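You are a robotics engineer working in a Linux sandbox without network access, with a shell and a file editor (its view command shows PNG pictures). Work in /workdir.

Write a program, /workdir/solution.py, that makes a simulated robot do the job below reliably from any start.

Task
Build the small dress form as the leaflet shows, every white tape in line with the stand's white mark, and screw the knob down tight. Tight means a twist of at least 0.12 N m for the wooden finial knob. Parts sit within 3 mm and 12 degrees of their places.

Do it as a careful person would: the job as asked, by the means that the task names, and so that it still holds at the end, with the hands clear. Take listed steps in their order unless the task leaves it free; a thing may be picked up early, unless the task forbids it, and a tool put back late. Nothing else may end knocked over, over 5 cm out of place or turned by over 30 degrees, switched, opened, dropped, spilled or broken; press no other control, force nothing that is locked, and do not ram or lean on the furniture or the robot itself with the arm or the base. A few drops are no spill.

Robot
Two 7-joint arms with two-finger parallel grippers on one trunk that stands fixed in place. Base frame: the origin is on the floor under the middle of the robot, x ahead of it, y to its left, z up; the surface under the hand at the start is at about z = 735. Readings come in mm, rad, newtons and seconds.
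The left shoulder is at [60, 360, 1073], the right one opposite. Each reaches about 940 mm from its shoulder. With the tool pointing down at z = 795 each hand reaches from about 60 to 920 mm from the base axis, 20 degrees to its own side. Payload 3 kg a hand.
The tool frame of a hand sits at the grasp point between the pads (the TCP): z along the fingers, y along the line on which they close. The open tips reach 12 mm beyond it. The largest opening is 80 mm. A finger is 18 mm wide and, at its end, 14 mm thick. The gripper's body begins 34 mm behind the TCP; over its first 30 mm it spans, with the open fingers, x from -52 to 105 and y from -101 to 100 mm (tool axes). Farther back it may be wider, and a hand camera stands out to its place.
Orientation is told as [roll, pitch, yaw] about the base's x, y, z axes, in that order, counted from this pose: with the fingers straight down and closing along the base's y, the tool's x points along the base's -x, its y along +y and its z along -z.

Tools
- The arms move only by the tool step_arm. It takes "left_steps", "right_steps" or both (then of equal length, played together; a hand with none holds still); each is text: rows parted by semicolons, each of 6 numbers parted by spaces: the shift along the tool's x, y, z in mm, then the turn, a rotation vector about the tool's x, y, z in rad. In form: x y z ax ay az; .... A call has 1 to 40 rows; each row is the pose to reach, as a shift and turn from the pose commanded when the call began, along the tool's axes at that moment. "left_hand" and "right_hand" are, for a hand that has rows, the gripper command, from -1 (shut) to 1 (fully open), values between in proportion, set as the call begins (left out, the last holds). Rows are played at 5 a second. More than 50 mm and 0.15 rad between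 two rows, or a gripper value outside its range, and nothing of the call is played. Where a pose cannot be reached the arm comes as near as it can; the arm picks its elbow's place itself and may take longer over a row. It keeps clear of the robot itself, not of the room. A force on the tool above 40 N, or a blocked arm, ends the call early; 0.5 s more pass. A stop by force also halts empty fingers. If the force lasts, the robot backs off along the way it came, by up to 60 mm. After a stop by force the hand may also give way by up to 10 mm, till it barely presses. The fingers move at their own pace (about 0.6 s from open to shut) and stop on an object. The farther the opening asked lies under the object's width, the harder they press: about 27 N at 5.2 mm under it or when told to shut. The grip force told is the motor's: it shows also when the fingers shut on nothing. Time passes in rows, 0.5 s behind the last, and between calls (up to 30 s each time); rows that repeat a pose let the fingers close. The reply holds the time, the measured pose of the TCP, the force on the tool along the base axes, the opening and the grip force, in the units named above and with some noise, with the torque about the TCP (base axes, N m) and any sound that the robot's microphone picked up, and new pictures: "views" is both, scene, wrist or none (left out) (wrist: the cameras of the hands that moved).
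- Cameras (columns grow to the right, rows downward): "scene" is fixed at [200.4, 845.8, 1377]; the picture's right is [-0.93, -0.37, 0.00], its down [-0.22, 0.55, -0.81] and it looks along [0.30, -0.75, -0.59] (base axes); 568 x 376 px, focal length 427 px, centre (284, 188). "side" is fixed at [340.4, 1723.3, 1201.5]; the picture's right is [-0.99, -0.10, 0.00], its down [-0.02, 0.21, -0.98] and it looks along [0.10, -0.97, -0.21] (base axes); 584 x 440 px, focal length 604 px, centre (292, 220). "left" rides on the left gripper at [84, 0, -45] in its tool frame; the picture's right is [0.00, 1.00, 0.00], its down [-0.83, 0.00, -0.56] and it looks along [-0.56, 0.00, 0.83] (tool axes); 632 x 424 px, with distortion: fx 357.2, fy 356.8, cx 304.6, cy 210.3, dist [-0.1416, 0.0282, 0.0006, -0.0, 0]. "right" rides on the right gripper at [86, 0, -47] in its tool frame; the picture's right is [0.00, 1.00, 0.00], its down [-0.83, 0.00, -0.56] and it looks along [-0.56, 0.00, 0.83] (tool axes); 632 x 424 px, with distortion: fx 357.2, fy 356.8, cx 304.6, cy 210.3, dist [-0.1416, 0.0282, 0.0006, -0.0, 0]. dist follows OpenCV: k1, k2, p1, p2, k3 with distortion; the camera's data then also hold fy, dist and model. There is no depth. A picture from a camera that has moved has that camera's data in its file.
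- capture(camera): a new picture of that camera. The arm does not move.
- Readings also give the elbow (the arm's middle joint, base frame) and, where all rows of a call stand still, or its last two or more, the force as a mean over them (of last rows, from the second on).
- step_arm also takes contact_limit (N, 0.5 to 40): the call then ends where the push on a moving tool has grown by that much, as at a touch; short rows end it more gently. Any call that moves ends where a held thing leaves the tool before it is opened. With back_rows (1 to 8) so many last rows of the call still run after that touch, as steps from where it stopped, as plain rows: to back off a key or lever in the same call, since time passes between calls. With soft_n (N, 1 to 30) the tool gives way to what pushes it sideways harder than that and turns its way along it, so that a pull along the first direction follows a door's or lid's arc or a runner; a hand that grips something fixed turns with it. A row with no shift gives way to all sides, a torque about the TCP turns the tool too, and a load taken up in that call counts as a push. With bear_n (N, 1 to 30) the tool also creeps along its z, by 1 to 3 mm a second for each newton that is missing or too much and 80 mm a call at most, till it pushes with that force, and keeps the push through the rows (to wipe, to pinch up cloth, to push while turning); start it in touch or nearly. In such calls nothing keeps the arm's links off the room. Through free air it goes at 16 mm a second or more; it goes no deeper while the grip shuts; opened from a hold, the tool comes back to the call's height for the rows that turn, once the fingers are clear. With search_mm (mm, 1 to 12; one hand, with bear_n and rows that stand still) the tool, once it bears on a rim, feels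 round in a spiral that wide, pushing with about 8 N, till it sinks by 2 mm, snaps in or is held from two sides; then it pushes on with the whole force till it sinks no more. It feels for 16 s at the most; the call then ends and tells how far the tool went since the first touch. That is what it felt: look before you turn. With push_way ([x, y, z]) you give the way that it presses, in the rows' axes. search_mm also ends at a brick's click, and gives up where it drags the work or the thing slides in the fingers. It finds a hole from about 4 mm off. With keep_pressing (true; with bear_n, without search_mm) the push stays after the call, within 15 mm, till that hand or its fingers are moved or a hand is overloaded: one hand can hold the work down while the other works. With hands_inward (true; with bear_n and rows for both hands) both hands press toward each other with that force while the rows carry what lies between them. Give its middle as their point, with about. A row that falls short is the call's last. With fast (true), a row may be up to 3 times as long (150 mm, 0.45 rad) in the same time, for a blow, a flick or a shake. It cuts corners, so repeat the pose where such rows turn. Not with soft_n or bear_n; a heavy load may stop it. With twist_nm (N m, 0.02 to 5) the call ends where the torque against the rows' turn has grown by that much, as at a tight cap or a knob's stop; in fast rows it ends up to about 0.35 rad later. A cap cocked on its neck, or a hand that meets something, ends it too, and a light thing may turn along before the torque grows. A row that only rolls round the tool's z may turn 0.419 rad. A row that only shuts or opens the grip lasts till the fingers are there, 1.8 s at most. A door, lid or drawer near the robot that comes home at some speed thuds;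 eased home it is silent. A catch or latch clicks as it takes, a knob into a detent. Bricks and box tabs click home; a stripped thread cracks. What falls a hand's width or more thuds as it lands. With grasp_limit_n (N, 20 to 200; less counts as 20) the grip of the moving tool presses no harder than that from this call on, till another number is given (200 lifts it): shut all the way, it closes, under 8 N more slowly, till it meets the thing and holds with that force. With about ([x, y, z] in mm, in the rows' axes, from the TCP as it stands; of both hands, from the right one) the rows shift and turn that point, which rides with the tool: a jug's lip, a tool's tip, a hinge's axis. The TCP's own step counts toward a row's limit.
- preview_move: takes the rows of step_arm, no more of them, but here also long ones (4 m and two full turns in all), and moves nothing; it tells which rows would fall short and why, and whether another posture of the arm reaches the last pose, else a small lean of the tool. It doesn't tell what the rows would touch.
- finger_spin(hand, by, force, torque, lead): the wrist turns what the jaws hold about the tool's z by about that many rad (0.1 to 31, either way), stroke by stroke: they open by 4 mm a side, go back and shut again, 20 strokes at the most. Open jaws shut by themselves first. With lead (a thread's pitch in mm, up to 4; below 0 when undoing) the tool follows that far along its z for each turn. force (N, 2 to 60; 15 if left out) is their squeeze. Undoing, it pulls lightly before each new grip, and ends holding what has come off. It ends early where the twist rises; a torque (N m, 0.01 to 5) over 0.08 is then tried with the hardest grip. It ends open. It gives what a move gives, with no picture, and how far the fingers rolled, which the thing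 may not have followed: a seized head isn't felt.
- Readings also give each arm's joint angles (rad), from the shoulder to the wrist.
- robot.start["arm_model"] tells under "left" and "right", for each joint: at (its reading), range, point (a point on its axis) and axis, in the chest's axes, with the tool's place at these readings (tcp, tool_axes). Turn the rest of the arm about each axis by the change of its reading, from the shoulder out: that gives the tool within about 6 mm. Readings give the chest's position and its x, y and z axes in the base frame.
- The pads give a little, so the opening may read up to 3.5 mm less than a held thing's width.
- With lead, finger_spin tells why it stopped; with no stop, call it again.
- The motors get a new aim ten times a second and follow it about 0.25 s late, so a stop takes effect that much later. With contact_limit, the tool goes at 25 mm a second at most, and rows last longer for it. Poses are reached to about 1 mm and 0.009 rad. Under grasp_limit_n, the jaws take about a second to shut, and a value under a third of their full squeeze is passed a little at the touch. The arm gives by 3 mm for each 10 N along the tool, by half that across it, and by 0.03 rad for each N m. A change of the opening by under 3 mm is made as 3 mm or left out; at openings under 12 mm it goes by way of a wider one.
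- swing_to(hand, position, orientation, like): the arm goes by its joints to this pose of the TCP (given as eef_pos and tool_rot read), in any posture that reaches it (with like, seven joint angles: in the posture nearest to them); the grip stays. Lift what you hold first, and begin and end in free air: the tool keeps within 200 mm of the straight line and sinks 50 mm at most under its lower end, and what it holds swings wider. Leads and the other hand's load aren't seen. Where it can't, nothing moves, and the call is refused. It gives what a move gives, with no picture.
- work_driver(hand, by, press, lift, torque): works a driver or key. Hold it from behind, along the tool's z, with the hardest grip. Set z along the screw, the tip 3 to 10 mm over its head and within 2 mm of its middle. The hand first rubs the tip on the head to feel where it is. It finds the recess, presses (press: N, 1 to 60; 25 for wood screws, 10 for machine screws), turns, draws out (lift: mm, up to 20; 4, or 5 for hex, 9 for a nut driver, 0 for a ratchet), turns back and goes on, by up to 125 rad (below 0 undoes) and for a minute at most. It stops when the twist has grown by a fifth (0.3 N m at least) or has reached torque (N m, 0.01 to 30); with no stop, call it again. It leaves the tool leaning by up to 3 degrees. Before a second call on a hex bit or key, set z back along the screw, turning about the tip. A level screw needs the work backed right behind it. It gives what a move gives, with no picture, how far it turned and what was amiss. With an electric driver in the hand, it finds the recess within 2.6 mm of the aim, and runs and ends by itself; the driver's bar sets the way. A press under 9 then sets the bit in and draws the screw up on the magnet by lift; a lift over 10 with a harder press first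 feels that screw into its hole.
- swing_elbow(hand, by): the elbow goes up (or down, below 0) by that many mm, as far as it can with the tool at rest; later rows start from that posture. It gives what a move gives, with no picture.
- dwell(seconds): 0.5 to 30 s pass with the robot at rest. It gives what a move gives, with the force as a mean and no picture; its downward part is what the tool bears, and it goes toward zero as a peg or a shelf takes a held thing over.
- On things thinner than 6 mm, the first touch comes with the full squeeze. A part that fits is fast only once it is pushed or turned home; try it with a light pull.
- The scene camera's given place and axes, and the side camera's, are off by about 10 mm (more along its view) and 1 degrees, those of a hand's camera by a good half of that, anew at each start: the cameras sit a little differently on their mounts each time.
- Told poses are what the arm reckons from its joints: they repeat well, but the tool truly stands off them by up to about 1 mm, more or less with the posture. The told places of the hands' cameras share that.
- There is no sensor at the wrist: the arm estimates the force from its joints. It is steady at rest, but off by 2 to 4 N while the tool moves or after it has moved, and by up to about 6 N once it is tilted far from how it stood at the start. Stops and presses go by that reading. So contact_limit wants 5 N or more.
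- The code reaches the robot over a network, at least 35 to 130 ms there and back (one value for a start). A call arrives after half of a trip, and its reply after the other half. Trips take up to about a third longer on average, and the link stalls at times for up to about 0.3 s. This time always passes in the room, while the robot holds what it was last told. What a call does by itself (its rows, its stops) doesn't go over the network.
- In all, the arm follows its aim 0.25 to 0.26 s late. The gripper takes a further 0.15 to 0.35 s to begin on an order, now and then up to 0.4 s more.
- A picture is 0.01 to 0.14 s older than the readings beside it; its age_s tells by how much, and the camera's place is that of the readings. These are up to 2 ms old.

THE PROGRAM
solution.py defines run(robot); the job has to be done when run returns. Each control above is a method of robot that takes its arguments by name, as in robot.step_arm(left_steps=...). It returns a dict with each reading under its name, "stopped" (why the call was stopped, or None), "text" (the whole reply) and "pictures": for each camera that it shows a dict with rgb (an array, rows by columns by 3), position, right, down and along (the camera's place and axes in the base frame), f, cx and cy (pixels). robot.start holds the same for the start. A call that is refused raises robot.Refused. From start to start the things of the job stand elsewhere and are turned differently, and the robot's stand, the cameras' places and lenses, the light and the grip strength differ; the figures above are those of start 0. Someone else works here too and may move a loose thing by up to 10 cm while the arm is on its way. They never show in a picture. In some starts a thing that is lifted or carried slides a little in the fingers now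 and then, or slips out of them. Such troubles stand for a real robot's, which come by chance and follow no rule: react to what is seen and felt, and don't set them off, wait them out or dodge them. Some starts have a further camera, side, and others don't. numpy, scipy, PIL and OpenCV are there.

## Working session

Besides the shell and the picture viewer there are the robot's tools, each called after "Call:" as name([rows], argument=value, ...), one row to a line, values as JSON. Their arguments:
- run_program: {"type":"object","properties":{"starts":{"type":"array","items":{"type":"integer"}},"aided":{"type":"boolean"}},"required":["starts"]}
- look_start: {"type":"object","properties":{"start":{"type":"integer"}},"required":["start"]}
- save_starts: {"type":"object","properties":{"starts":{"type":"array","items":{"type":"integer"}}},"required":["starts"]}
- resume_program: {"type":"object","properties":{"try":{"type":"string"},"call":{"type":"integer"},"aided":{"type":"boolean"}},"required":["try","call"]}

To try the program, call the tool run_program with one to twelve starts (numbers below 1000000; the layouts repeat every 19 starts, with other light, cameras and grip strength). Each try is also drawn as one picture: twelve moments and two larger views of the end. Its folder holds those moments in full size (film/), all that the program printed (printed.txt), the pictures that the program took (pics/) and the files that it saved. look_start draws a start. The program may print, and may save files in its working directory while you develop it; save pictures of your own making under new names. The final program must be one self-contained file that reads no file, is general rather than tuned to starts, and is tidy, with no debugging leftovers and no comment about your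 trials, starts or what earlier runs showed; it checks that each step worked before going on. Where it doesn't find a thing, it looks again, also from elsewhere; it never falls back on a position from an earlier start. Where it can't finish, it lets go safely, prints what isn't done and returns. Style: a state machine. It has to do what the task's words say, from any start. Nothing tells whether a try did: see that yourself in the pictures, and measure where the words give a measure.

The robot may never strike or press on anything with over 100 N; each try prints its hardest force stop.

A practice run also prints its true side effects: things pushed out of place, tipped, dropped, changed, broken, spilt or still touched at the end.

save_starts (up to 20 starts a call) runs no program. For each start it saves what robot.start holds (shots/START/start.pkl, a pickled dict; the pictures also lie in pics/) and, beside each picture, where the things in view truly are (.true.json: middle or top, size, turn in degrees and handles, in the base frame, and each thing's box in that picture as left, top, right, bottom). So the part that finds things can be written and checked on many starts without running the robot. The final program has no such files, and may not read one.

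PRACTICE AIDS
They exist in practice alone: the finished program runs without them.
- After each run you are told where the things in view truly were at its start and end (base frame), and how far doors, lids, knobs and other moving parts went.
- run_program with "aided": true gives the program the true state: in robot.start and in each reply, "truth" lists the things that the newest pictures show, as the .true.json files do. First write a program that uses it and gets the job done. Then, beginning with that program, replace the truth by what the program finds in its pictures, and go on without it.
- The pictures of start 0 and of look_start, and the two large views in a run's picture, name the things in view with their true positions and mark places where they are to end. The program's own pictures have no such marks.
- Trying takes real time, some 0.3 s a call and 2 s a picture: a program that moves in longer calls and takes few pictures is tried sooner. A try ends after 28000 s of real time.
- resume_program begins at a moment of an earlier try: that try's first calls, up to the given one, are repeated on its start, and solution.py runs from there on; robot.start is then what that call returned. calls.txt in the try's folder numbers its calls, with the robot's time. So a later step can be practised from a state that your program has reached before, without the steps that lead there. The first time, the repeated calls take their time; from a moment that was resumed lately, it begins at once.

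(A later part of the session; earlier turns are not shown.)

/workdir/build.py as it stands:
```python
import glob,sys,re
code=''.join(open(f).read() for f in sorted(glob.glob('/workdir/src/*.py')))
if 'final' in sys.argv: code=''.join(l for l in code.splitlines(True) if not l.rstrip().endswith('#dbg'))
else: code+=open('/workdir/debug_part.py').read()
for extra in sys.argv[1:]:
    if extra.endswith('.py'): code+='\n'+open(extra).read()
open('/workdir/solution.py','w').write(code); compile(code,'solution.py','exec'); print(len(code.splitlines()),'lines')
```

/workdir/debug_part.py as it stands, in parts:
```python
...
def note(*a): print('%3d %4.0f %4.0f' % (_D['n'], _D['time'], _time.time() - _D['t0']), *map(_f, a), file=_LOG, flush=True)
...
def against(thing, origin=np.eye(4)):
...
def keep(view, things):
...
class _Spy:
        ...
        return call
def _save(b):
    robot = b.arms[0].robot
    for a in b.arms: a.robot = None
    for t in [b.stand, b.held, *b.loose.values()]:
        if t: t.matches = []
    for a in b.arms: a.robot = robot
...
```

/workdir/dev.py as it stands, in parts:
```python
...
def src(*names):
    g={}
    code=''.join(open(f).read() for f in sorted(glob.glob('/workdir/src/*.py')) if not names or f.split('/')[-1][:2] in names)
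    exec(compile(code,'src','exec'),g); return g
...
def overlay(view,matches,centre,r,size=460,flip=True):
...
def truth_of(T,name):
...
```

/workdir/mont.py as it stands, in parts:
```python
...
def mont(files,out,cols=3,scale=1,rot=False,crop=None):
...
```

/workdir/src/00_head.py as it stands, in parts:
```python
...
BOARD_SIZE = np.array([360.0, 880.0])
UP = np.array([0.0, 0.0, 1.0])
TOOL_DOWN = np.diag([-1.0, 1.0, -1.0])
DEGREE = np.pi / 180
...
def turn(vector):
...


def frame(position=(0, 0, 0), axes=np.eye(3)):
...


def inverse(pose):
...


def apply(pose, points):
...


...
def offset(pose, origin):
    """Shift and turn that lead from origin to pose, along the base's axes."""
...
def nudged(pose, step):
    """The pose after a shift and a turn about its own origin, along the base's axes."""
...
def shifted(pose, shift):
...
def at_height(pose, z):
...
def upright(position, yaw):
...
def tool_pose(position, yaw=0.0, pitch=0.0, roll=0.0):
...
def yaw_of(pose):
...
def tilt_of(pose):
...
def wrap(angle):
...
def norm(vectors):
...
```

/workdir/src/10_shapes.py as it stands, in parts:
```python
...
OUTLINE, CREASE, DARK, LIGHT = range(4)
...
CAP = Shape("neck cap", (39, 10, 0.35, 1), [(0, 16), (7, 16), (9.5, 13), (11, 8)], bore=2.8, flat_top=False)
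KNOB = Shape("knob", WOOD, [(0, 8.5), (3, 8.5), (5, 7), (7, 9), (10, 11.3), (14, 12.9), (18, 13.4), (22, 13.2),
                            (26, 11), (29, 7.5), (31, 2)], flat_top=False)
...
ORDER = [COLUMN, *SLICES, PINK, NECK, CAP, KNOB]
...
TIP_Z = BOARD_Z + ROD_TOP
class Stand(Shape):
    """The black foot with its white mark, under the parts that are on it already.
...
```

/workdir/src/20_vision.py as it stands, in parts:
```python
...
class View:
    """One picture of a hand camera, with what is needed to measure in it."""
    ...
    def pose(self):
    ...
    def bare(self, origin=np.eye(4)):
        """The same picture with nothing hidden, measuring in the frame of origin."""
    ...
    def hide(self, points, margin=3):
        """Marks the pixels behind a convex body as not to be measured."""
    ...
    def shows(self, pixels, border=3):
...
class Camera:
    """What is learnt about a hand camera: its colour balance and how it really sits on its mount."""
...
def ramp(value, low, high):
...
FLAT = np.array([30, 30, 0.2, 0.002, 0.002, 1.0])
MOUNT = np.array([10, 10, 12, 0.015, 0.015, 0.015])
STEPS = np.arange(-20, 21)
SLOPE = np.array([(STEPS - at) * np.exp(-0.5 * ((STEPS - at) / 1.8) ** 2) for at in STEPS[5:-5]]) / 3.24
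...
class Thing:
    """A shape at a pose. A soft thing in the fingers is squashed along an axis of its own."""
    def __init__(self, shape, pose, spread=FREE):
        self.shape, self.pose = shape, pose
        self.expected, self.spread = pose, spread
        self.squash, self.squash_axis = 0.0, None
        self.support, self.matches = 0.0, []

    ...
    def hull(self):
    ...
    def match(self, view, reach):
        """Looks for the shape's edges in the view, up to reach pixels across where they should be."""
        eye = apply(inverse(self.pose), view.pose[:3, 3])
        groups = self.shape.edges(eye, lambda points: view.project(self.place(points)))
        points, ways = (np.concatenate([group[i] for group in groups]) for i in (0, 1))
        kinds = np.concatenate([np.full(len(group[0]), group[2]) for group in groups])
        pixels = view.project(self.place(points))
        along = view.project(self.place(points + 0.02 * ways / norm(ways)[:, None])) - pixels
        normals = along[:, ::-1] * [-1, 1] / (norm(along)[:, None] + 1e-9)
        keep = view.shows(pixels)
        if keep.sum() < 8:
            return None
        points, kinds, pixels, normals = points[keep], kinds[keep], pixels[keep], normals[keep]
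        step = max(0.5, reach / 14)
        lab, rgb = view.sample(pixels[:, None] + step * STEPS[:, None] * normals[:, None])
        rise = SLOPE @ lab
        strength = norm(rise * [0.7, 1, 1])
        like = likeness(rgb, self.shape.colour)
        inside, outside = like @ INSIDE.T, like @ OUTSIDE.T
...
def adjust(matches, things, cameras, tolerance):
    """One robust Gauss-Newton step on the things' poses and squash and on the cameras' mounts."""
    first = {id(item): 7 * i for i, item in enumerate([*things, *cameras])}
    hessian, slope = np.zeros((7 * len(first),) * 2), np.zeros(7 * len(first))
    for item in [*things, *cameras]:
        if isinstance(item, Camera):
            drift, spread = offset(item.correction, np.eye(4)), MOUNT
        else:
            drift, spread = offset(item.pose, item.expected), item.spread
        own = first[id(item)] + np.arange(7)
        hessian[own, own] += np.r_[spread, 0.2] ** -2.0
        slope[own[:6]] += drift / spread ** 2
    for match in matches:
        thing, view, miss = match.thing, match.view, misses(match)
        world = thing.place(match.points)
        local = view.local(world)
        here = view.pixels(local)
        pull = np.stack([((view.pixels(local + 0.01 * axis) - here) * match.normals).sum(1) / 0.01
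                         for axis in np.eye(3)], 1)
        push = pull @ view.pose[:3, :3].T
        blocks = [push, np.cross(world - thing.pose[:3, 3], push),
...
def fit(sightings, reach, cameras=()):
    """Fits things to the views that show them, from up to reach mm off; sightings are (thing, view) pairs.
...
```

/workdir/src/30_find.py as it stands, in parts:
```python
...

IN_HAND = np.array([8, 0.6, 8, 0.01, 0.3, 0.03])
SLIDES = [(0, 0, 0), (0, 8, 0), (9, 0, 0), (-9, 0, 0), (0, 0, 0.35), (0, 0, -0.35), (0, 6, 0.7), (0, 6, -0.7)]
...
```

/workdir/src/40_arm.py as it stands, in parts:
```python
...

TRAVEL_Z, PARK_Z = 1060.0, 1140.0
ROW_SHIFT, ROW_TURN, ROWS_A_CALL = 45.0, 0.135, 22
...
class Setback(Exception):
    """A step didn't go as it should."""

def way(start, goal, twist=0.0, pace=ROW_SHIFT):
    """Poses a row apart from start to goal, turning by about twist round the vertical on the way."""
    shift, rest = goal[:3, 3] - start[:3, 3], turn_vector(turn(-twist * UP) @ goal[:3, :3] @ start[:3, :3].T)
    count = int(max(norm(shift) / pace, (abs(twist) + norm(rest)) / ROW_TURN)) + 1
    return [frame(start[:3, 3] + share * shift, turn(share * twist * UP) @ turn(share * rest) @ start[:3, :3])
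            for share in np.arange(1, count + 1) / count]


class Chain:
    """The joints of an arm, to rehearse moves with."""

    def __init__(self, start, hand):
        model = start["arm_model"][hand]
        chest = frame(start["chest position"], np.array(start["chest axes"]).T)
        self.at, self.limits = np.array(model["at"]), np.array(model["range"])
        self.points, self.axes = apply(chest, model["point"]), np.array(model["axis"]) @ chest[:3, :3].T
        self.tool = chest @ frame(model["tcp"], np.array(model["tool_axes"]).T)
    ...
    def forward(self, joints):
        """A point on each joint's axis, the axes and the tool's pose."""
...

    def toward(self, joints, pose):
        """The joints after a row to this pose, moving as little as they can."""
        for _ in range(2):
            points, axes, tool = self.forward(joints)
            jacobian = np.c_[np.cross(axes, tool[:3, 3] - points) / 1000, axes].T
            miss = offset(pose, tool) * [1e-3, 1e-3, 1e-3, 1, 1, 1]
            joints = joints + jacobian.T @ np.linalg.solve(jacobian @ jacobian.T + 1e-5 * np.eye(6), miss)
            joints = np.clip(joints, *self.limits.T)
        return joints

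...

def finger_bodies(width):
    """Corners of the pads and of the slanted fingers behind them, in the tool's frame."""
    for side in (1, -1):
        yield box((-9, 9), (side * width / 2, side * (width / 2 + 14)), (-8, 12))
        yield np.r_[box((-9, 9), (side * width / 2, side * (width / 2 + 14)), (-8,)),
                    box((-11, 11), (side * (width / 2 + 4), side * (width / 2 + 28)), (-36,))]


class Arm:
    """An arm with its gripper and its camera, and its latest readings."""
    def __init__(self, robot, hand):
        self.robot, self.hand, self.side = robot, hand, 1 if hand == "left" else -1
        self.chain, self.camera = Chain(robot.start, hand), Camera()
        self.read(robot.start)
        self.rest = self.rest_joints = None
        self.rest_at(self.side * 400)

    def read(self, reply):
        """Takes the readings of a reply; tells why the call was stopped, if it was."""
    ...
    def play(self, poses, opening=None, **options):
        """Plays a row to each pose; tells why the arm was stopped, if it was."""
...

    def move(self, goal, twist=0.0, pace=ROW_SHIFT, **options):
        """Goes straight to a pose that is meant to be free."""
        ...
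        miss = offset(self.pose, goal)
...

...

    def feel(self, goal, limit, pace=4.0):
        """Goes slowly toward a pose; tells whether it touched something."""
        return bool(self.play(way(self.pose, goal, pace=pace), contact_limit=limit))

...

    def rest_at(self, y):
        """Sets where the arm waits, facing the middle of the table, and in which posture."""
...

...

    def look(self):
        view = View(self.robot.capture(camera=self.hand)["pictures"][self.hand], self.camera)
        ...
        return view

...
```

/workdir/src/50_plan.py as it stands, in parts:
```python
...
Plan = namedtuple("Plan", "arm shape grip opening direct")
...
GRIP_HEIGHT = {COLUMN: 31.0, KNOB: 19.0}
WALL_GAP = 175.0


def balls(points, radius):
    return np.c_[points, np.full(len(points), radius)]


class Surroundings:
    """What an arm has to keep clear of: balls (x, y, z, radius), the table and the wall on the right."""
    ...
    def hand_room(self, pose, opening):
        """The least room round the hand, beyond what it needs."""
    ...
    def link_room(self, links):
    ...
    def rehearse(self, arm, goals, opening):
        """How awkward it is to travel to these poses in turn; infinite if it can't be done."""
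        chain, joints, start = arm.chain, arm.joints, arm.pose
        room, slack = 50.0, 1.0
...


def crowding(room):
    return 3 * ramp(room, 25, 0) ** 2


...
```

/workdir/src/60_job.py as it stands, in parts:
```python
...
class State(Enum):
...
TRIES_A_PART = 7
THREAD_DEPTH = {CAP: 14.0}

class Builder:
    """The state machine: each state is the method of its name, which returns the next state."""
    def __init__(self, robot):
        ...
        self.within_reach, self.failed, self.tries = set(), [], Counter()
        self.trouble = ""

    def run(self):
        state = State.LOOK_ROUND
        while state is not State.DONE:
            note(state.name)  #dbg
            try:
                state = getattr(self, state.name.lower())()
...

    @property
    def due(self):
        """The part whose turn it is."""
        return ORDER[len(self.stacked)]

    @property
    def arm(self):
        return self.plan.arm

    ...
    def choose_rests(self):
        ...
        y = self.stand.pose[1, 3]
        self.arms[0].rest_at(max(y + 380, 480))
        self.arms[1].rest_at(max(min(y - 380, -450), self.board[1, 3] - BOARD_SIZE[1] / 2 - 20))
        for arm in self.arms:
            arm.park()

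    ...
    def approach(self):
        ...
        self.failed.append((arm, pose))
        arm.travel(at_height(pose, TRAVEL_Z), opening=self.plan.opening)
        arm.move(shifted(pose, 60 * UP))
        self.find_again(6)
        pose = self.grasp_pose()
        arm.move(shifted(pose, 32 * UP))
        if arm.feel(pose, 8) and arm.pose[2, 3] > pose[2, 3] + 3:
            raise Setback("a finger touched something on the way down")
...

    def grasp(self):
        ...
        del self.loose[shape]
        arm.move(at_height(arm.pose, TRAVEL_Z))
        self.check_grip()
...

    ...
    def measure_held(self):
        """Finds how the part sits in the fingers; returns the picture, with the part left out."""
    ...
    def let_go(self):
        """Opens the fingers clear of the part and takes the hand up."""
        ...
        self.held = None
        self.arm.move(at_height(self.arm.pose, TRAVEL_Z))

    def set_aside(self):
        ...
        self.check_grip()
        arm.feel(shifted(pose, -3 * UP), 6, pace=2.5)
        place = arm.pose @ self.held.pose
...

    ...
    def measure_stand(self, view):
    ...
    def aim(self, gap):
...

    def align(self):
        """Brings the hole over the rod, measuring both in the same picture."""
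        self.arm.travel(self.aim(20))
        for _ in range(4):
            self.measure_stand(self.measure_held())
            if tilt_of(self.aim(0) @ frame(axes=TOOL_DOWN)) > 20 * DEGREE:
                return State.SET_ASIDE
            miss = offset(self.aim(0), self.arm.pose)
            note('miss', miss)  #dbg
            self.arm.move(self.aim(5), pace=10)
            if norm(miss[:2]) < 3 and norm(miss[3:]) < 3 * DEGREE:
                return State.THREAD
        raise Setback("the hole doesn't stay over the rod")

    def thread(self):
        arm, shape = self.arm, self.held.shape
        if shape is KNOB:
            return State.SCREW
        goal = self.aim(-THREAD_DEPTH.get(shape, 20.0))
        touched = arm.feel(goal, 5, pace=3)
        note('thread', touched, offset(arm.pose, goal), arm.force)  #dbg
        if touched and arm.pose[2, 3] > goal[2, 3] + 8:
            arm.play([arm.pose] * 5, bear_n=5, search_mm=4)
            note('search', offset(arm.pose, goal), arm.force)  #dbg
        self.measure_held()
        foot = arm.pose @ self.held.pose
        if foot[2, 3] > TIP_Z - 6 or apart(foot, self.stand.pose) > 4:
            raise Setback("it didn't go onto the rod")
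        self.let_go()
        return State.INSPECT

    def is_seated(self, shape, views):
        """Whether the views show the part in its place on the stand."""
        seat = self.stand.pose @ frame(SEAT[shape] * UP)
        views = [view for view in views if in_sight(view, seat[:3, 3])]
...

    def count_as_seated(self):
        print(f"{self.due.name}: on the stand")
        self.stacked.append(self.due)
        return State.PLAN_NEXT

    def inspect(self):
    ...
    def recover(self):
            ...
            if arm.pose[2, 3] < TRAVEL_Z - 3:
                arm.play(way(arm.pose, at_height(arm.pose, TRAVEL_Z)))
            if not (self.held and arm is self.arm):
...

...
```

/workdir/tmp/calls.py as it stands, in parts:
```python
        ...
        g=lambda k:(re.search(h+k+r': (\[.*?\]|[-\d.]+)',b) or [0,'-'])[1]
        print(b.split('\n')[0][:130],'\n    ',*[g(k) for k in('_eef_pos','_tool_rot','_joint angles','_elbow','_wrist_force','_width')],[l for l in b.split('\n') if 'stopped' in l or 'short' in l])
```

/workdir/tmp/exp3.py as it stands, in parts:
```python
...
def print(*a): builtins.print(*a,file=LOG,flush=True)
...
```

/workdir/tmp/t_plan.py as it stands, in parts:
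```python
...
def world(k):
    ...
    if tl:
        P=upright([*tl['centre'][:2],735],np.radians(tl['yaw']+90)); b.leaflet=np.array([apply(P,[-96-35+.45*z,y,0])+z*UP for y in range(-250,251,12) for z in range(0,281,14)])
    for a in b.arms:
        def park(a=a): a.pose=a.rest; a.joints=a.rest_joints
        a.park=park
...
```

```bash
cd /workdir; python - <<'E'
s=open('src/20_vision.py').read()
s=s.replace('''        self.squash, self.squash_axis = 0.0, None
''','''        self.squash, self.expected_squash, self.squash_axis = 0.0, 0.0, None
        self.ignored = []
''')
s=s.replace('''            drift, spread = offset(item.correction, np.eye(4)), MOUNT
        else:
            drift, spread = offset(item.pose, item.expected), item.spread
        own = first[id(item)] + np.arange(7)
        hessian[own, own] += np.r_[spread, 0.2] ** -2.0
        slope[own[:6]] += drift / spread ** 2
''','''            drift, spread = np.r_[offset(item.correction, np.eye(4)), 0], MOUNT
        else:
            drift, spread = np.r_[offset(item.pose, item.expected), item.squash - item.expected_squash], item.spread
        own, stiffness = first[id(item)] + np.arange(7), np.r_[spread, SQUASH_SPREAD] ** -2.0
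        hessian[own, own] += stiffness
        slope[own] += stiffness * drift
''')
s=s.replace("STEPS = np.arange(-20, 21)","SQUASH_SPREAD = 0.008\nSTEPS = np.arange(-20, 21)")
s=s.replace("        keep = view.shows(pixels)\n","        keep = view.shows(pixels) & ~np.isin(kinds, self.ignored)\n")
open('src/20_vision.py','w').write(s)
s=open('src/30_find.py').read()
i=s.index('IN_HAND = ')
s=s[:i]+'''STEADY = np.array([1.0, 0.6, 0.7, 0.04, 0.025, 0.03])
SLIDING = np.array([8, 0.6, 8, 0.04, 0.3, 0.03])
SLIDES = [(0, 0, 0), (0, 8, 0), (9, 0, 0), (-9, 0, 0), (0, 0, 0.35), (0, 0, -0.35), (0, 6, 0.7), (0, 6, -0.7)]


def fit_in_hand(shape, pose, view, width, spread, ignored=()):
    """Fits the held thing in the tool's frame, centred between the pads and squashed to their width."""
    thing = Thing(shape, shifted(pose, [0, -apply(pose, shape.middle)[1], 0]), spread)
    thing.ignored = ignored
    if shape.soft:
        thing.squash = thing.expected_squash = max(0.0, 1 - (width + 1.4) / np.ptp(thing.hull[:, 1]))
        thing.squash_axis = thing.pose[1, :3]
    fit([(thing, view)], 3 if spread is STEADY else 6)
    return thing


def find_in_hand(shape, expected, view, width):
    """The held thing in the tool's frame; it may have slid along the pads or turned between them."""
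    best = fit_in_hand(shape, expected, view, width, STEADY)
    for along, down, pitch in SLIDES:
        if best.support < 0.75:
            guess = frame((along, 0, down), turn([0, pitch, 0])) @ expected
            thing = fit_in_hand(shape, guess, view, width, SLIDING)
            best = thing if thing.support > best.support + 0.08 else best
    return best


'''
open('src/30_find.py','w').write(s)
E
cat > replay.py <<'E'
import sys,re; sys.path.insert(0,'/workdir')
from dev import *
G=src('00','10','20','30','40','50','60'); globals().update(G)
SH={s.name.replace(' ',''):s for s in ORDER}
def load(run,n):
    d=pickle.load(open(f'/workdir/runs/{run}/p{n:03d}.pkl','rb')); h=d['hand']; cam=Camera(); cam.correction,cam.balance=d['cams'][h=='right']; cam.calibrated=True
    v=View(d['picture'],cam); L=d['last']; r,p,y=L[h+'_tool_rot']; tool=tool_pose(L[h+'_eef_pos'],y,p,r); w=L[h+'_width']
    for b in finger_bodies(w): v.hide(apply(tool,b),4)
    return v,tool,w,d['truth']
def true_pose(T,sh):
    t=truth_of(T,sh.name); P=upright(t['centre'],np.radians(t['yaw'])); return shifted(P,-P[:3,:3]@sh.middle),t
def events(run):
    for l in open(f'/workdir/runs/{run}/log.txt'):
        m=re.match(r' *(\d+) +\d+ +\d+ (between|held|seen|seat|stand) .*k\d+_(\w+).jpg',l)
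        if m: yield int(m[1]),m[2],m[3]
E
cat > tmp/t_hand2.py <<'E'
import sys; sys.path.insert(0,'.')
from replay import *
ims=[]; run=sys.argv[1]
for n,kind,name in events(run):
    if kind not in('between','held') or (len(sys.argv)>2 and name not in sys.argv[2:]): continue
    sh=SH[name]; v,tool,w,T=load(run,n); P,t=true_pose(T,sh); lv=v.bare(tool)
    if kind=='between':
        th=Thing(sh,inverse(tool)@P,np.array([5,5,1,.02,.02,.1])); fit([(th,lv)],3); e0=apply(tool,th.middle)-t['centre']; continue
    new=find_in_hand(sh,th.pose,lv,w); e=(apply(tool,new.middle)-t['centre']-e0)@tool[:3,:3]
    print(n,name,'s%.2f'%new.support,'steady' if new.spread is STEADY else 'SLID','err',e.round(1),'tilt %.1f/%d'%(tilt_of(tool@new.pose)/DEGREE,t['tilt']),'slid',(offset(new.pose,th.pose)*[1,1,1,57,57,57]).round(1),'sq %.3f'%(new.squash-new.expected_squash))
    ims.append(overlay(lv,new.matches,(305,310),130,470))
mont(ims[-12:],'tmp/m.png',cols=4)
E
python tmp/t_hand2.py 013_start0
```

```text
60 yellowslice s0.75 steady err [-0.3 -0.9  0.3] tilt 1.0/0 slid [-0.2  0.2  0.1  0.4 -0.6  0.2] sq 0.006
78 column s0.93 steady err [-0.7  0.2  0.5] tilt 0.5/1 slid [-0.3  0.1  0.3 -0.1 -0.3  0. ] sq 0.000
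81 column s0.89 steady err [-0.2  0.7  0.4] tilt 0.6/1 slid [ 0.1 -0.2  0.3 -0.1 -0.1  0. ] sq 0.000
97 purpleslice s0.83 steady err [ 0.2 -0.4  0.3] tilt 1.5/0 slid [-0.8  1.2 -0.4  1.3  0.6  1. ] sq -0.001
100 purpleslice s0.70 steady err [ 0.5 -0.6  0.7] tilt 1.0/1 slid [-0.5  1.2 -0.4  1.4  0.5  0.9] sq -0.001
124 purpleslice s0.85 steady err [ 0.4 -0.3  0.2] tilt 4.9/5 slid [-0.8  1.2 -0.5  1.5  0.7  1.1] sq -0.003
126 purpleslice s0.84 steady err [ 0.7 -0.4  0.7] tilt 0.7/1 slid [-0.6  1.2 -0.1  0.8  0.7  0.9] sq -0.001
129 purpleslice s0.72 steady err [-0.   0.2  0.3] tilt 0.7/1 slid [-0.5  1.1 -0.2  1.1  0.8  0.8] sq -0.001
144 blueslice s0.96 steady err [-0.2 -0.6  0.6] tilt 0.4/1 slid [-0.3 -0.4 -0.5 -0.1 -0.1  0.1] sq -0.001
147 blueslice s0.88 steady err [-0.2  0.3 -0.2] tilt 0.5/0 slid [-0.6 -0.  -0.8  0.  -0.3  0.2] sq -0.002
162 tealslice s0.86 steady err [-0.9 -0.8  1.2] tilt 1.3/0 slid [ 1.   0.5 -0.6  1.  -0.9  0.3] sq -0.002
165 tealslice s0.79 SLID err [-1.2 -0.5 -0. ] tilt 0.4/1 slid [ 0.8  0.6 -1.   0.5 -1.2 -0.2] sq -0.001
181 greenslice s0.83 steady err [-1.1 -0.3  0.7] tilt 1.8/4 slid [ 0.3  0.3 -0.5 -1.5  0.2  0.8] sq -0.000
184 greenslice s0.71 steady err [-1.2 -0.1  0.4] tilt 1.4/3 slid [-0.1  0.1 -0.1 -0.2 -0.2  0.6] sq 0.002
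199 yellowslice s0.88 steady err [ 0.3  0.3 -0. ] tilt 1.7/1 slid [-0.7  0.1  0.6  1.3  0.4  0.3] sq 0.001
202 yellowslice s0.86 steady err [ 0.5  0.6 -0.4] tilt 1.0/1 slid [-0.8 -0.2  0.5  1.2  0.4 -0.2] sq 0.002
217 orangeslice s0.85 steady err [-1.7 -0.4 -0. ] tilt 1.1/1 slid [-0.8  0.3  0.5  0.9  0.1  0.3] sq 0.004
220 orangeslice s0.81 steady err [-1.1  0.2 -0.2] tilt 1.0/1 slid [-0.4  0.2  0.6  0.8  0.1  0.1] sq 0.004
236 redslice s0.84 steady err [-0.4 -0.9 -0.2] tilt 1.0/1 slid [ 0.8  0.6  0.   1.  -0.3 -0.8] sq -0.002
240 redslice s0.69 steady err [-0.6 -0.3 -0.4] tilt 0.5/1 slid [ 0.9  0.3  0.2  0.8 -0.5 -1. ] sq -0.001
264 redslice s0.89 steady err [-0.4 -0.9 -0.3] tilt 0.4/2 slid [ 1.   0.4  0.3  0.5 -0.8 -1. ] sq -0.004
267 redslice s0.77 steady err [ 0.4 -0.1 -0.3] tilt 1.2/1 slid [ 0.9  0.2  0.2  0.8 -0.5 -1.2] sq -0.003
282 pinkslice s0.84 steady err [-0.9  0.2 -0.2] tilt 1.4/4 slid [-1.5 -1.7 -0.  -1.4  0.5  1. ] sq 0.002
284 pinkslice s0.85 steady err [-0.6  0.2 -0.5] tilt 2.4/4 slid [-1.5 -1.8 -0.2 -1.9  1.6  1.1] sq -0.000
286 pinkslice s0.50 SLID err [-0.9  1.5 -0.1] tilt 2.0/3 slid [-0.9 -1.1  0.   0.3  9.2 -0.4] sq -0.000
290 pinkslice s0.84 SLID err [-0.1 -0.  -0.9] tilt 54.4/55 slid [ 1.1 -0.9 -2.6  2.3 60.5  2.5] sq 0.001
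```

View /workdir/tmp/m.png

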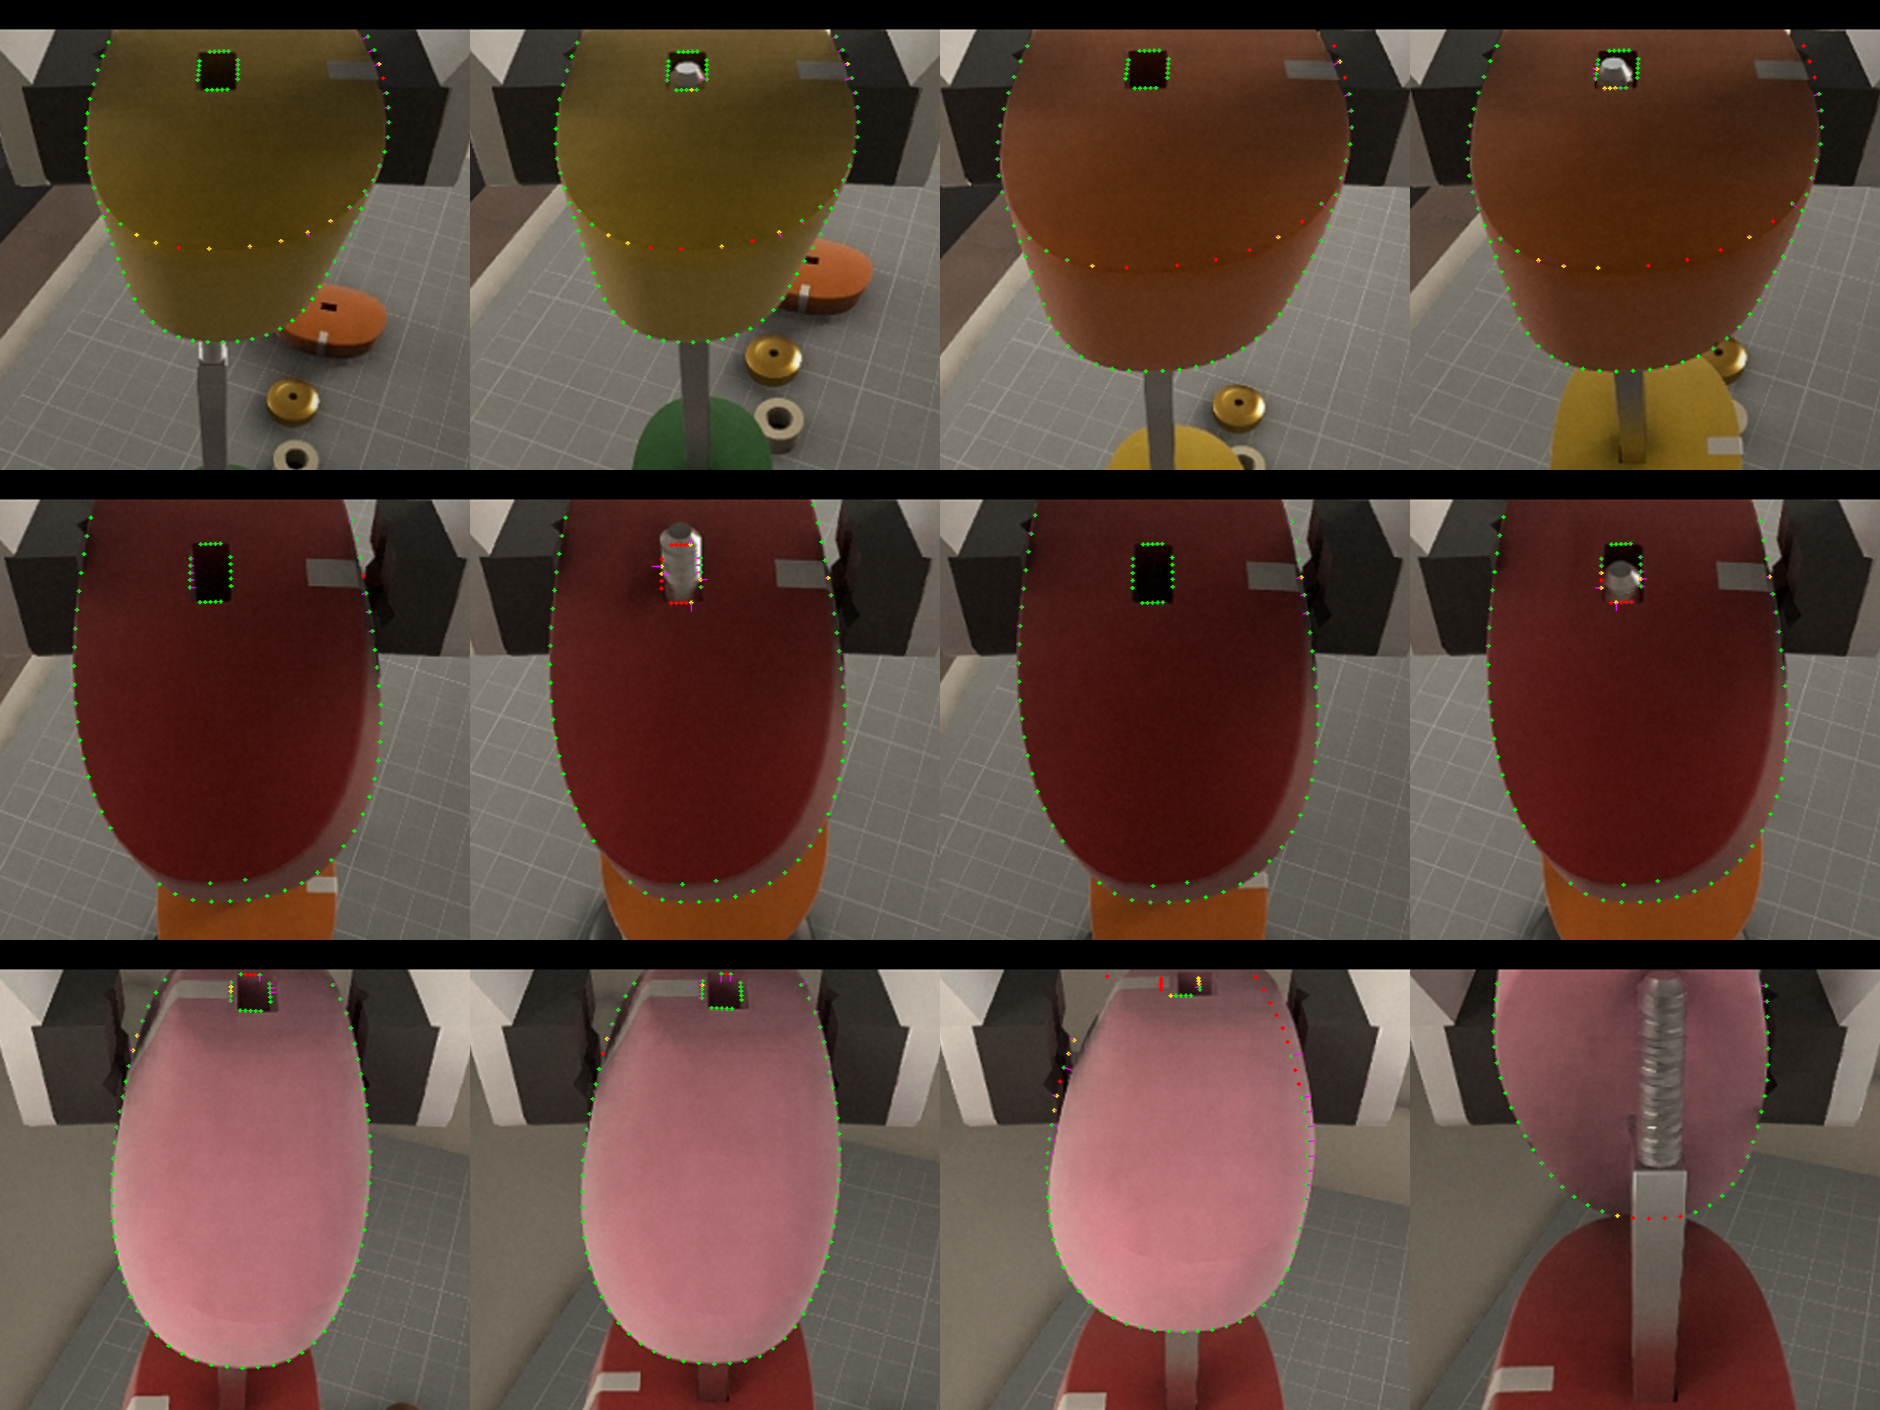

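```bash
cd /workdir; python - <<'E'
s=open('src/40_arm.py').read()
s=s.replace("TRAVEL_Z, PARK_Z = 1060.0, 1140.0","TRAVEL_Z, PARK_Z = 1090.0, 1140.0")
a=s.index('def way('); b=s.index('class Chain')
s=s[:a]+'''def way(start, goal, pace=ROW_SHIFT):
    """Poses a row apart on the straight way from start to goal."""
    step = offset(goal, start)
    count = int(max(norm(step[:3]) / pace, norm(step[3:]) / ROW_TURN)) + 1
    return [nudged(start, share * step) for share in np.arange(1, count + 1) / count]


def aloft(pose):
    """The pose, raised if need be to the height that clears the rod."""
    return at_height(pose, max(pose[2, 3], TRAVEL_Z))


'''+s[b:]
a=s.index('    def toward('); b=s.index('def finger_bodies')
s=s[:a]+'''    def toward(self, joints, pose, free=np.ones(7)):
        """The joints after a row to this pose; like the robot's, they move as little as they can."""
        for _ in range(2):
            points, axes, tool = self.forward(joints)
            jacobian = np.c_[np.cross(axes, tool[:3, 3] - points) / 1000, axes].T * free
            miss = offset(pose, tool) * [1e-3, 1e-3, 1e-3, 1, 1, 1]
            joints = joints + jacobian.T @ np.linalg.solve(jacobian @ jacobian.T + 1e-5 * np.eye(6), miss)
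            joints = np.clip(joints, *self.limits.T)
        return joints

    def posture(self, pose):
        """Joints that hold the tool at a pose with the elbow straight up, away from the walls."""
        joints, middle = self.at * [0, 1, 0, 1, 0, 1, 1], self.limits[6].mean()
        joints[0] = np.arctan2(*(pose[:2, 3] - self.shoulder[:2])[::-1]) * self.axes[0, 2]
        twist = yaw_of(pose @ inverse(self.forward(joints)[2])) * self.axes[6, 2]
        joints[6] = np.clip(middle + wrap(joints[6] + twist - middle), *self.limits[6])
        for step in way(self.forward(joints)[2], pose, 80) + [pose]:
            joints = self.toward(joints, step, free=np.arange(7) != 2)
        return joints

    def journey(self, joints, start, goal):
        """The joints along the way that Arm.travel takes, each with the pose that they are meant to reach."""
        for pose in way(start, aloft(start)):
            joints = self.toward(joints, pose)
            yield joints, pose
        swung = self.posture(aloft(goal))
        yield swung, aloft(goal)
        for share in np.arange(0.1, 1, 0.1):
            yield joints + share * (swung - joints), None
        joints = swung
        for pose in way(aloft(goal), goal):
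            joints = self.toward(joints, pose)
            yield joints, pose

    def links(self, joints):
        """Balls (x, y, z, radius) round the elbow, the forearm and the wrist, and the tool's pose."""
        points, axes, tool = self.forward(joints)
        elbow, wrist = points[3], points[5]
        fork = wrist + 0.3 * (elbow - wrist)
        rods = [(elbow, fork, 6, 68), (*apply(tool, [[0, 0, -135], [0, 0, -235]]), 4, 58)]
        rods += [(point - 68 * axis, point + 68 * axis, 4, radius)
                 for point, axis, radius in ((elbow, axes[3], 65), (fork, axes[5], 55), (wrist, axes[5], 62))]
        return np.concatenate([balls(np.linspace(a, b, count), radius) for a, b, count, radius in rods]), tool


'''+s[b:]
s=s.replace('''        self.rest = self.rest_joints = None
        self.rest_at(self.side * 400)
''','''        self.rest_y = self.side * 400
''')
a=s.index('    def move('); b=s.index('    def feel(')
s=s[:a]+'''    def check_arrival(self, goal, stopped):
        miss = offset(self.pose, goal)
        if stopped or norm(miss[:3]) > 12 or norm(miss[3:]) > 0.08:
            raise Setback(f"the {self.hand} arm didn't get where it should: {stopped or 'out of reach'}")

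    def move(self, goal, pace=ROW_SHIFT, **options):
        """Goes straight to a pose that is meant to be free."""
        self.check_arrival(goal, self.play(way(self.pose, goal, pace) + [goal], **options))

    def travel(self, goal, **options):
        """Goes up, swings across in a good posture and comes down to a pose."""
        if self.pose[2, 3] < TRAVEL_Z - 3:
            self.move(aloft(self.pose))
        above, joints = aloft(goal), self.chain.posture(aloft(goal))
        if np.abs(joints - self.joints).max() > 0.03:
            angles = Rotation.from_matrix(above[:3, :3] @ TOOL_DOWN).as_euler("xyz")
            reply = self.robot.swing_to(hand=self.hand, position=above[:3, 3].tolist(),
                                        orientation=angles.tolist(), like=joints.tolist())
            self.check_arrival(above, self.read(reply))
            note('swing', np.abs(joints - self.joints).max(), offset(self.pose, above))  #dbg
        if goal[2, 3] < TRAVEL_Z or options:
            self.move(goal, **options)

'''+s[b:]
s=s.replace("way(self.pose, goal, pace=pace)","way(self.pose, goal, pace)")
a=s.index('    def rest_at('); b=s.index('    def look(')
s=s[:a]+'''    @property
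    def rest(self):
        return tool_pose((450, self.rest_y, PARK_Z), -self.side * np.pi / 2)

    def park(self):
        self.travel(self.rest)

'''+s[b:]
s=s.replace('''class Chain:''','''def balls(points, radius):
    return np.c_[points, np.full(len(points), radius)]


class Chain:''')
open('src/40_arm.py','w').write(s)

s=open('src/50_plan.py').read()
s=s.replace('''def balls(points, radius):
    return np.c_[points, np.full(len(points), radius)]


''','')
a=s.index("        chain, joints, start = arm.chain"); b=s.index("def crowding")
s=s[:a]+'''        chain, joints, room, slack = arm.chain, arm.joints, 50.0, 1.0
        for start, goal in zip([arm.pose, *goals], goals):
            for joints, pose in chain.journey(joints, start, goal):
                links, tool = chain.links(joints)
                room = min(room, self.hand_room(tool, opening), self.link_room(links))
                slack = min(slack, np.abs(joints[:, None] - chain.limits).min(), joints[3] - 0.45)
                if room < 0 or slack < 0.06 or (pose is not None and norm(offset(tool, pose) / REACHED) > 1):
                    return np.inf
        return crowding(room) + 3 * ramp(slack, 0.45, 0.0) ** 2


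'''+s[b:]
s=s.replace("WALL_GAP = 175.0","WALL_GAP = 175.0\nREACHED = np.array([2, 2, 2, 0.02, 0.02, 0.02])")
open('src/50_plan.py','w').write(s)

s=open('src/60_job.py').read()
s=s.replace('''        self.trouble = ""

    def run(self):
        state = State.LOOK_ROUND
        while state is not State.DONE:
            note(state.name)  #dbg
''','''        self.trouble = ""

    def run(self, state=State.LOOK_ROUND):
        while state is not State.DONE:
            snapshot(self, state)  #dbg
''')
s=s.replace('''        self.arms[0].rest_at(max(y + 380, 480))
        self.arms[1].rest_at(max(min(y - 380, -450), self.board[1, 3] - BOARD_SIZE[1] / 2 - 20))
''','''        self.arms[0].rest_y = max(y + 380, 480)
        self.arms[1].rest_y = max(min(y - 380, -450), self.board[1, 3] - BOARD_SIZE[1] / 2 - 10)
''')
s=s.replace('''        arm.travel(at_height(pose, TRAVEL_Z), opening=self.plan.opening)
        arm.move(shifted(pose, 60 * UP))
''','''        arm.travel(shifted(pose, 60 * UP), opening=self.plan.opening)
''')
s=s.replace("arm.move(at_height(arm.pose, TRAVEL_Z))","arm.move(aloft(arm.pose))").replace("self.arm.move(at_height(self.arm.pose, TRAVEL_Z))","self.arm.move(aloft(self.arm.pose))").replace("way(arm.pose, at_height(arm.pose, TRAVEL_Z))","way(arm.pose, aloft(arm.pose))")
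s=s.replace("arm.feel(shifted(pose, -3 * UP), 6, pace=2.5)","arm.feel(shifted(pose, -2 * UP), TOUCH_N, pace=2.5)").replace("arm.feel(pose, 8)","arm.feel(pose, TOUCH_N)")
a=s.index('    def align(self)'); b=s.index('    def is_seated')
s=s[:a]+'''    def align(self):
        """Brings the hole over the rod, measuring both in the same picture."""
        self.arm.travel(self.aim(18))
        for _ in range(4):
            self.measure_stand(self.measure_held())
            if tilt_of(self.aim(0) @ frame(axes=TOOL_DOWN)) > 20 * DEGREE:
                return State.SET_ASIDE
            miss = offset(self.aim(0), self.arm.pose)
            note('miss', miss)  #dbg
            if norm(miss[:2]) < 3 and norm(miss[3:]) < 3 * DEGREE:
                return State.SCREW if self.held.shape is KNOB else State.THREAD
            self.arm.move(self.aim(14), pace=10)
        raise Setback("the hole doesn't stay over the rod")

    def thread(self):
        """Lowers the part until the rod is through it, and lets it slide down."""
        arm, shape = self.arm, self.held.shape
        aside = self.stand.pose[:3, :3] @ AIMS_ASIDE[self.touches % len(AIMS_ASIDE)]
        arm.move(shifted(self.aim(5), aside), pace=10)
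        goal = shifted(self.aim(-THREAD_DEPTH.get(shape, 20.0)), aside)
        touched = arm.feel(goal, TOUCH_N, pace=3)
        note('thread', touched, offset(arm.pose, goal), arm.force)  #dbg
        view = arm.look().bare(arm.pose)
        still = fit_in_hand(shape, self.held.pose, view, arm.width, STEADY, ignored=[DARK])
        note('still', against(still, arm.pose), offset(still.pose, self.held.pose), keep(view, [still]))  #dbg
        if still.support > 0.6 * self.held.support and (arm.pose @ still.pose)[2, 3] < TIP_Z - 8:
            self.let_go()
            return State.INSPECT
        self.touches += 1
        if self.touches % len(AIMS_ASIDE) == 0:
            raise Setback("it doesn't go onto the rod")
        return State.ALIGN

'''+s[b:]
s=s.replace("THREAD_DEPTH = {CAP: 14.0}","TOUCH_N = 8\nTHREAD_DEPTH = {CAP: 14.0}\nAIMS_ASIDE = np.array([(0, 0, 0), (0, 0, 0), (1.0, 1.2, 0), (-1.0, -1.2, 0), (-1.5, 1.0, 0), (1.5, -1.0, 0)])")
s=s.replace('''        self.trouble = ""
''','''        self.touches, self.trouble = 0, ""
''')
s=s.replace('''        self.stacked.append(self.due)
''','''        self.stacked.append(self.due)
        self.touches = 0
''')
open('src/60_job.py','w').write(s)

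s=open('debug_part.py').read()
a=s.index('def _save(b)')
s=s[:a]+'''_SH = {s.name: s for s in ORDER}
def snapshot(b, state):
    note(state.name)
    th = lambda t: t and (t.shape.name, t.pose, t.support)
    p = b.plan
    pickle.dump(dict(state=state.name, board=b.board, stand=th(b.stand), held=th(b.held), leaflet=b.leaflet, loose=[th(t) for t in b.loose.values()], stacked=len(b.stacked),
                     reach=[s.name for s in b.within_reach], plan=p and (p.arm.hand, p.shape.name, *p[2:]), arms=[(a.camera.correction, a.camera.balance, a.camera.calibrated, a.rest_y) for a in b.arms]), open('s%03d.pkl' % _D['n'], 'wb'))
def restore(b, d):
    b.board, b.leaflet, b.stacked = d['board'], d['leaflet'], ORDER[:d['stacked']]
    def th(e):
        if not e: return None
        t = Thing(_SH.get(e[0]) or Stand(b.stacked), e[1], FLAT); t.support = e[2]; return t
    b.stand, b.held, b.loose, b.within_reach = th(d['stand']), th(d['held']), {_SH[e[0]]: th(e) for e in d['loose']}, {_SH[n] for n in d['reach']}
    for a, e in zip(b.arms, d['arms']): a.camera.correction, a.camera.balance, a.camera.calibrated, a.rest_y = e
    p = d['plan']; b.plan = p and Plan(b.arms[p[0] == 'right'], _SH[p[1]], *p[2:])
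    return State[d['state']]
RESUME = None
def run(robot):
    if RESUME: robot.start.setdefault('arm_model', RESUME['start']['arm_model']); [robot.start.setdefault(k, v) for k, v in RESUME['last'].items()]
    else: pickle.dump({k: v for k, v in robot.start.items() if k != 'pictures'}, open('start.pkl', 'wb'))
    b = _D['b'] = Builder(_Spy(robot))
    try:
        if RESUME:
            _D['n'] = RESUME['n']; _D['last'] = RESUME['last']
            for a in b.arms: a.chain = Chain(RESUME['start'], a.hand)
            state = restore(b, RESUME)
            experiment(b) if 'experiment' in globals() else b.run(state)
        else: b.run()
    finally: note('end')
'''
s=s.replace("pickle.dump(dict(state=state.name,","pickle.dump(dict(last=_D.get('last'), n=_D['n'], state=state.name,")
open('debug_part.py','w').write(s)
s=open('build.py').read()
s=s.replace("for extra in sys.argv[1:]:\n","""for extra in sys.argv[1:]:
    if extra.endswith('.pkl'):
        import pickle,os; d=pickle.load(open(extra,'rb')); k=re.search(r'start(\\d+)',extra)[1]; d['start']=pickle.load(open(sorted(glob.glob(f'/workdir/runs/*_start{k}/start.pkl'))[-1],'rb')); d['start'].pop('pictures',0)
        if os.environ.get('STATE'): d['state']=os.environ['STATE']
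        code+='\\nRESUME=pickle.loads(%r)\\n'%pickle.dumps(d)
""")
open('build.py','w').write(s)
s=open('tmp/t_plan.py').read()
s=s.replace("a.joints=a.rest_joints","a.joints=a.chain.posture(a.rest)").replace("-96-35+.45*z,y,0])+z*UP for y in range(-250,251,12)","-96-15+.45*z,y,0])+z*UP for y in range(-230,231,12)")
open('tmp/t_plan.py','w').write(s)
E
python build.py; python tmp/t_plan.py 0 1 2 3 4 5 6 7 8 9 > tmp/o1.txt 2>&1 & python tmp/t_plan.py 10 11 12 13 14 15 16 17 18 > tmp/o2.txt 2>&1; wait; cat tmp/o1.txt tmp/o2.txt
```

```text
1491 lines
0 3 s col:r7 pur:r49 blu:l-48 tea:r-143 gre:l-81 yel:r66p14 ora:l-171 red:l43p14 pin:r43 nec:l-94 nec:l-101 kno:r55
1 13 s col:r77 pur:l-75p28 ASIDE blu:l-7 tea:r-24 gre:l-6 ASIDE yel:r-38p7 ora:l-102 red:l44p14 pin:r40 nec:r-7p14 nec:l-42p28 ASIDE kno:l120p28 ASIDE
2 4 s col:r44 pur:r36p14 blu:l-125 tea:r56p14 gre:l40 yel:r71p14 ora:l124 red:l9 pin:r-19p14 neck NONE nec:l-58 kno:r89 ASIDE
3 9 s col:l6p14 pur:l36p14 ASIDE blu:l57 tea:l-176p14 gre:l-153p14 yel:r2 ora:r123 red:l7p28 ASIDE pin:r22 nec:r-68 nec:r-155 kno:l7
4 3 s col:r138 pur:r-95p14 blu:l-105 tea:l174 gre:l-84 yel:r-60p7 ora:l165 red:l-75p14 pin:r23 nec:l-180p25 nec:l-73 kno:r46
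5 8 s col:r75 pur:l-66 blu:l-38 tea:l-112p-16 ASIDE gre:l3 ASIDE yel:r67 ora:l6 red:r-105p14 ASIDE pin:r110 nec:r173 nec:l44p40 ASIDE kno:l-70
6 5 s col:r66 pur:r-9 blu:l15 tea:r-8 gre:l137 yel:r49p-7 ora:l36 red:l-39 pin:r122 nec:l-54 nec:r115p-16 ASIDE kno:r8p14
7 2 s col:r26 pur:r-79 blu:l-43 tea:r60 gre:l-104 yel:r12 ora:l46 red:l46 pin:r16 nec:r-9 nec:l-44 kno:r39
8 4 s col:l-168 pur:r28p14 blu:l15 tea:l-84 gre:l156 ASIDE yel:r-3 ora:r134 red:r-33 pin:r72 nec:r-92 nec:r-63 kno:r62
9 11 s col:l-128 pur:l64p14 blu:l-74 tea:r-33p28 ASIDE gre:l-5 ASIDE yel:l-134p-16 ASIDE ora:r-96 red:l9p28 ASIDE pin:r177p40 ASIDE nec:r106 nec:l-163 kno:r127
10 6 s col:l-99 pur:r-5 blu:r104 tea:r-9 gre:r-83p28 ASIDE yel:r-23 ora:l171 red:l-61 pin:r32 nec:r-36 nec:r101 kno:l-78
11 4 s col:r-1 pur:r-88 blu:l-175 tea:r110 gre:l-60 yel:r5p14 ora:l14 red:l-8 pin:r-33p14 nec:l-149p13 nec:l-90 kno:r-52
12 4 s col:r102 pur:r-65 blu:l93 tea:l-123 gre:r-49 yel:r33p14 ora:l-11 red:r-9 pin:r97 nec:r-14 nec:r137 kno:l-84
13 9 s col:r77 pur:r-54p40 ASIDE blu:l32 tea:r7 gre:l-5 ASIDE yel:r-42 ora:l28p28 ASIDE red:l5 pin:r65 nec:r-45 nec:l0 kno:r-128
14 5 s col:l-106 pur:r170 blu:l-147 tea:l-21 gre:l14 ASIDE yel:r127 ora:r64p14 red:l-50 pin:r-88p29 ASIDE nec:l167 nec:l6 kno:r140
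15 5 s col:l-151 pur:r66 blu:l-93 tea:r96 gre:r-3p14 yel:r158 ora:r-177 red:l2p14 pin:r-71 nec:r33 nec:l-127 kno:l-1
16 5 s col:l156 pur:r61 blu:l-35 tea:l-56 gre:l-100 ASIDE yel:r45p6 ora:l21 red:l36 pin:r152 nec:r138 nec:l-166 kno:l115p28 ASIDE
17 3 s col:l20p14 pur:r39 blu:l-12 tea:l-123 gre:l72 yel:r13 ora:r14 red:l-25 pin:r18 nec:l-121 nec:r180p22 kno:r62
18 3 s col:l171 pur:r7 blu:l-79 tea:l146 gre:l-10 yel:r-61p6 ora:l-59 red:r-129 pin:r23 nec:r90p-8 nec:l-46 ASIDE kno:r-49
```

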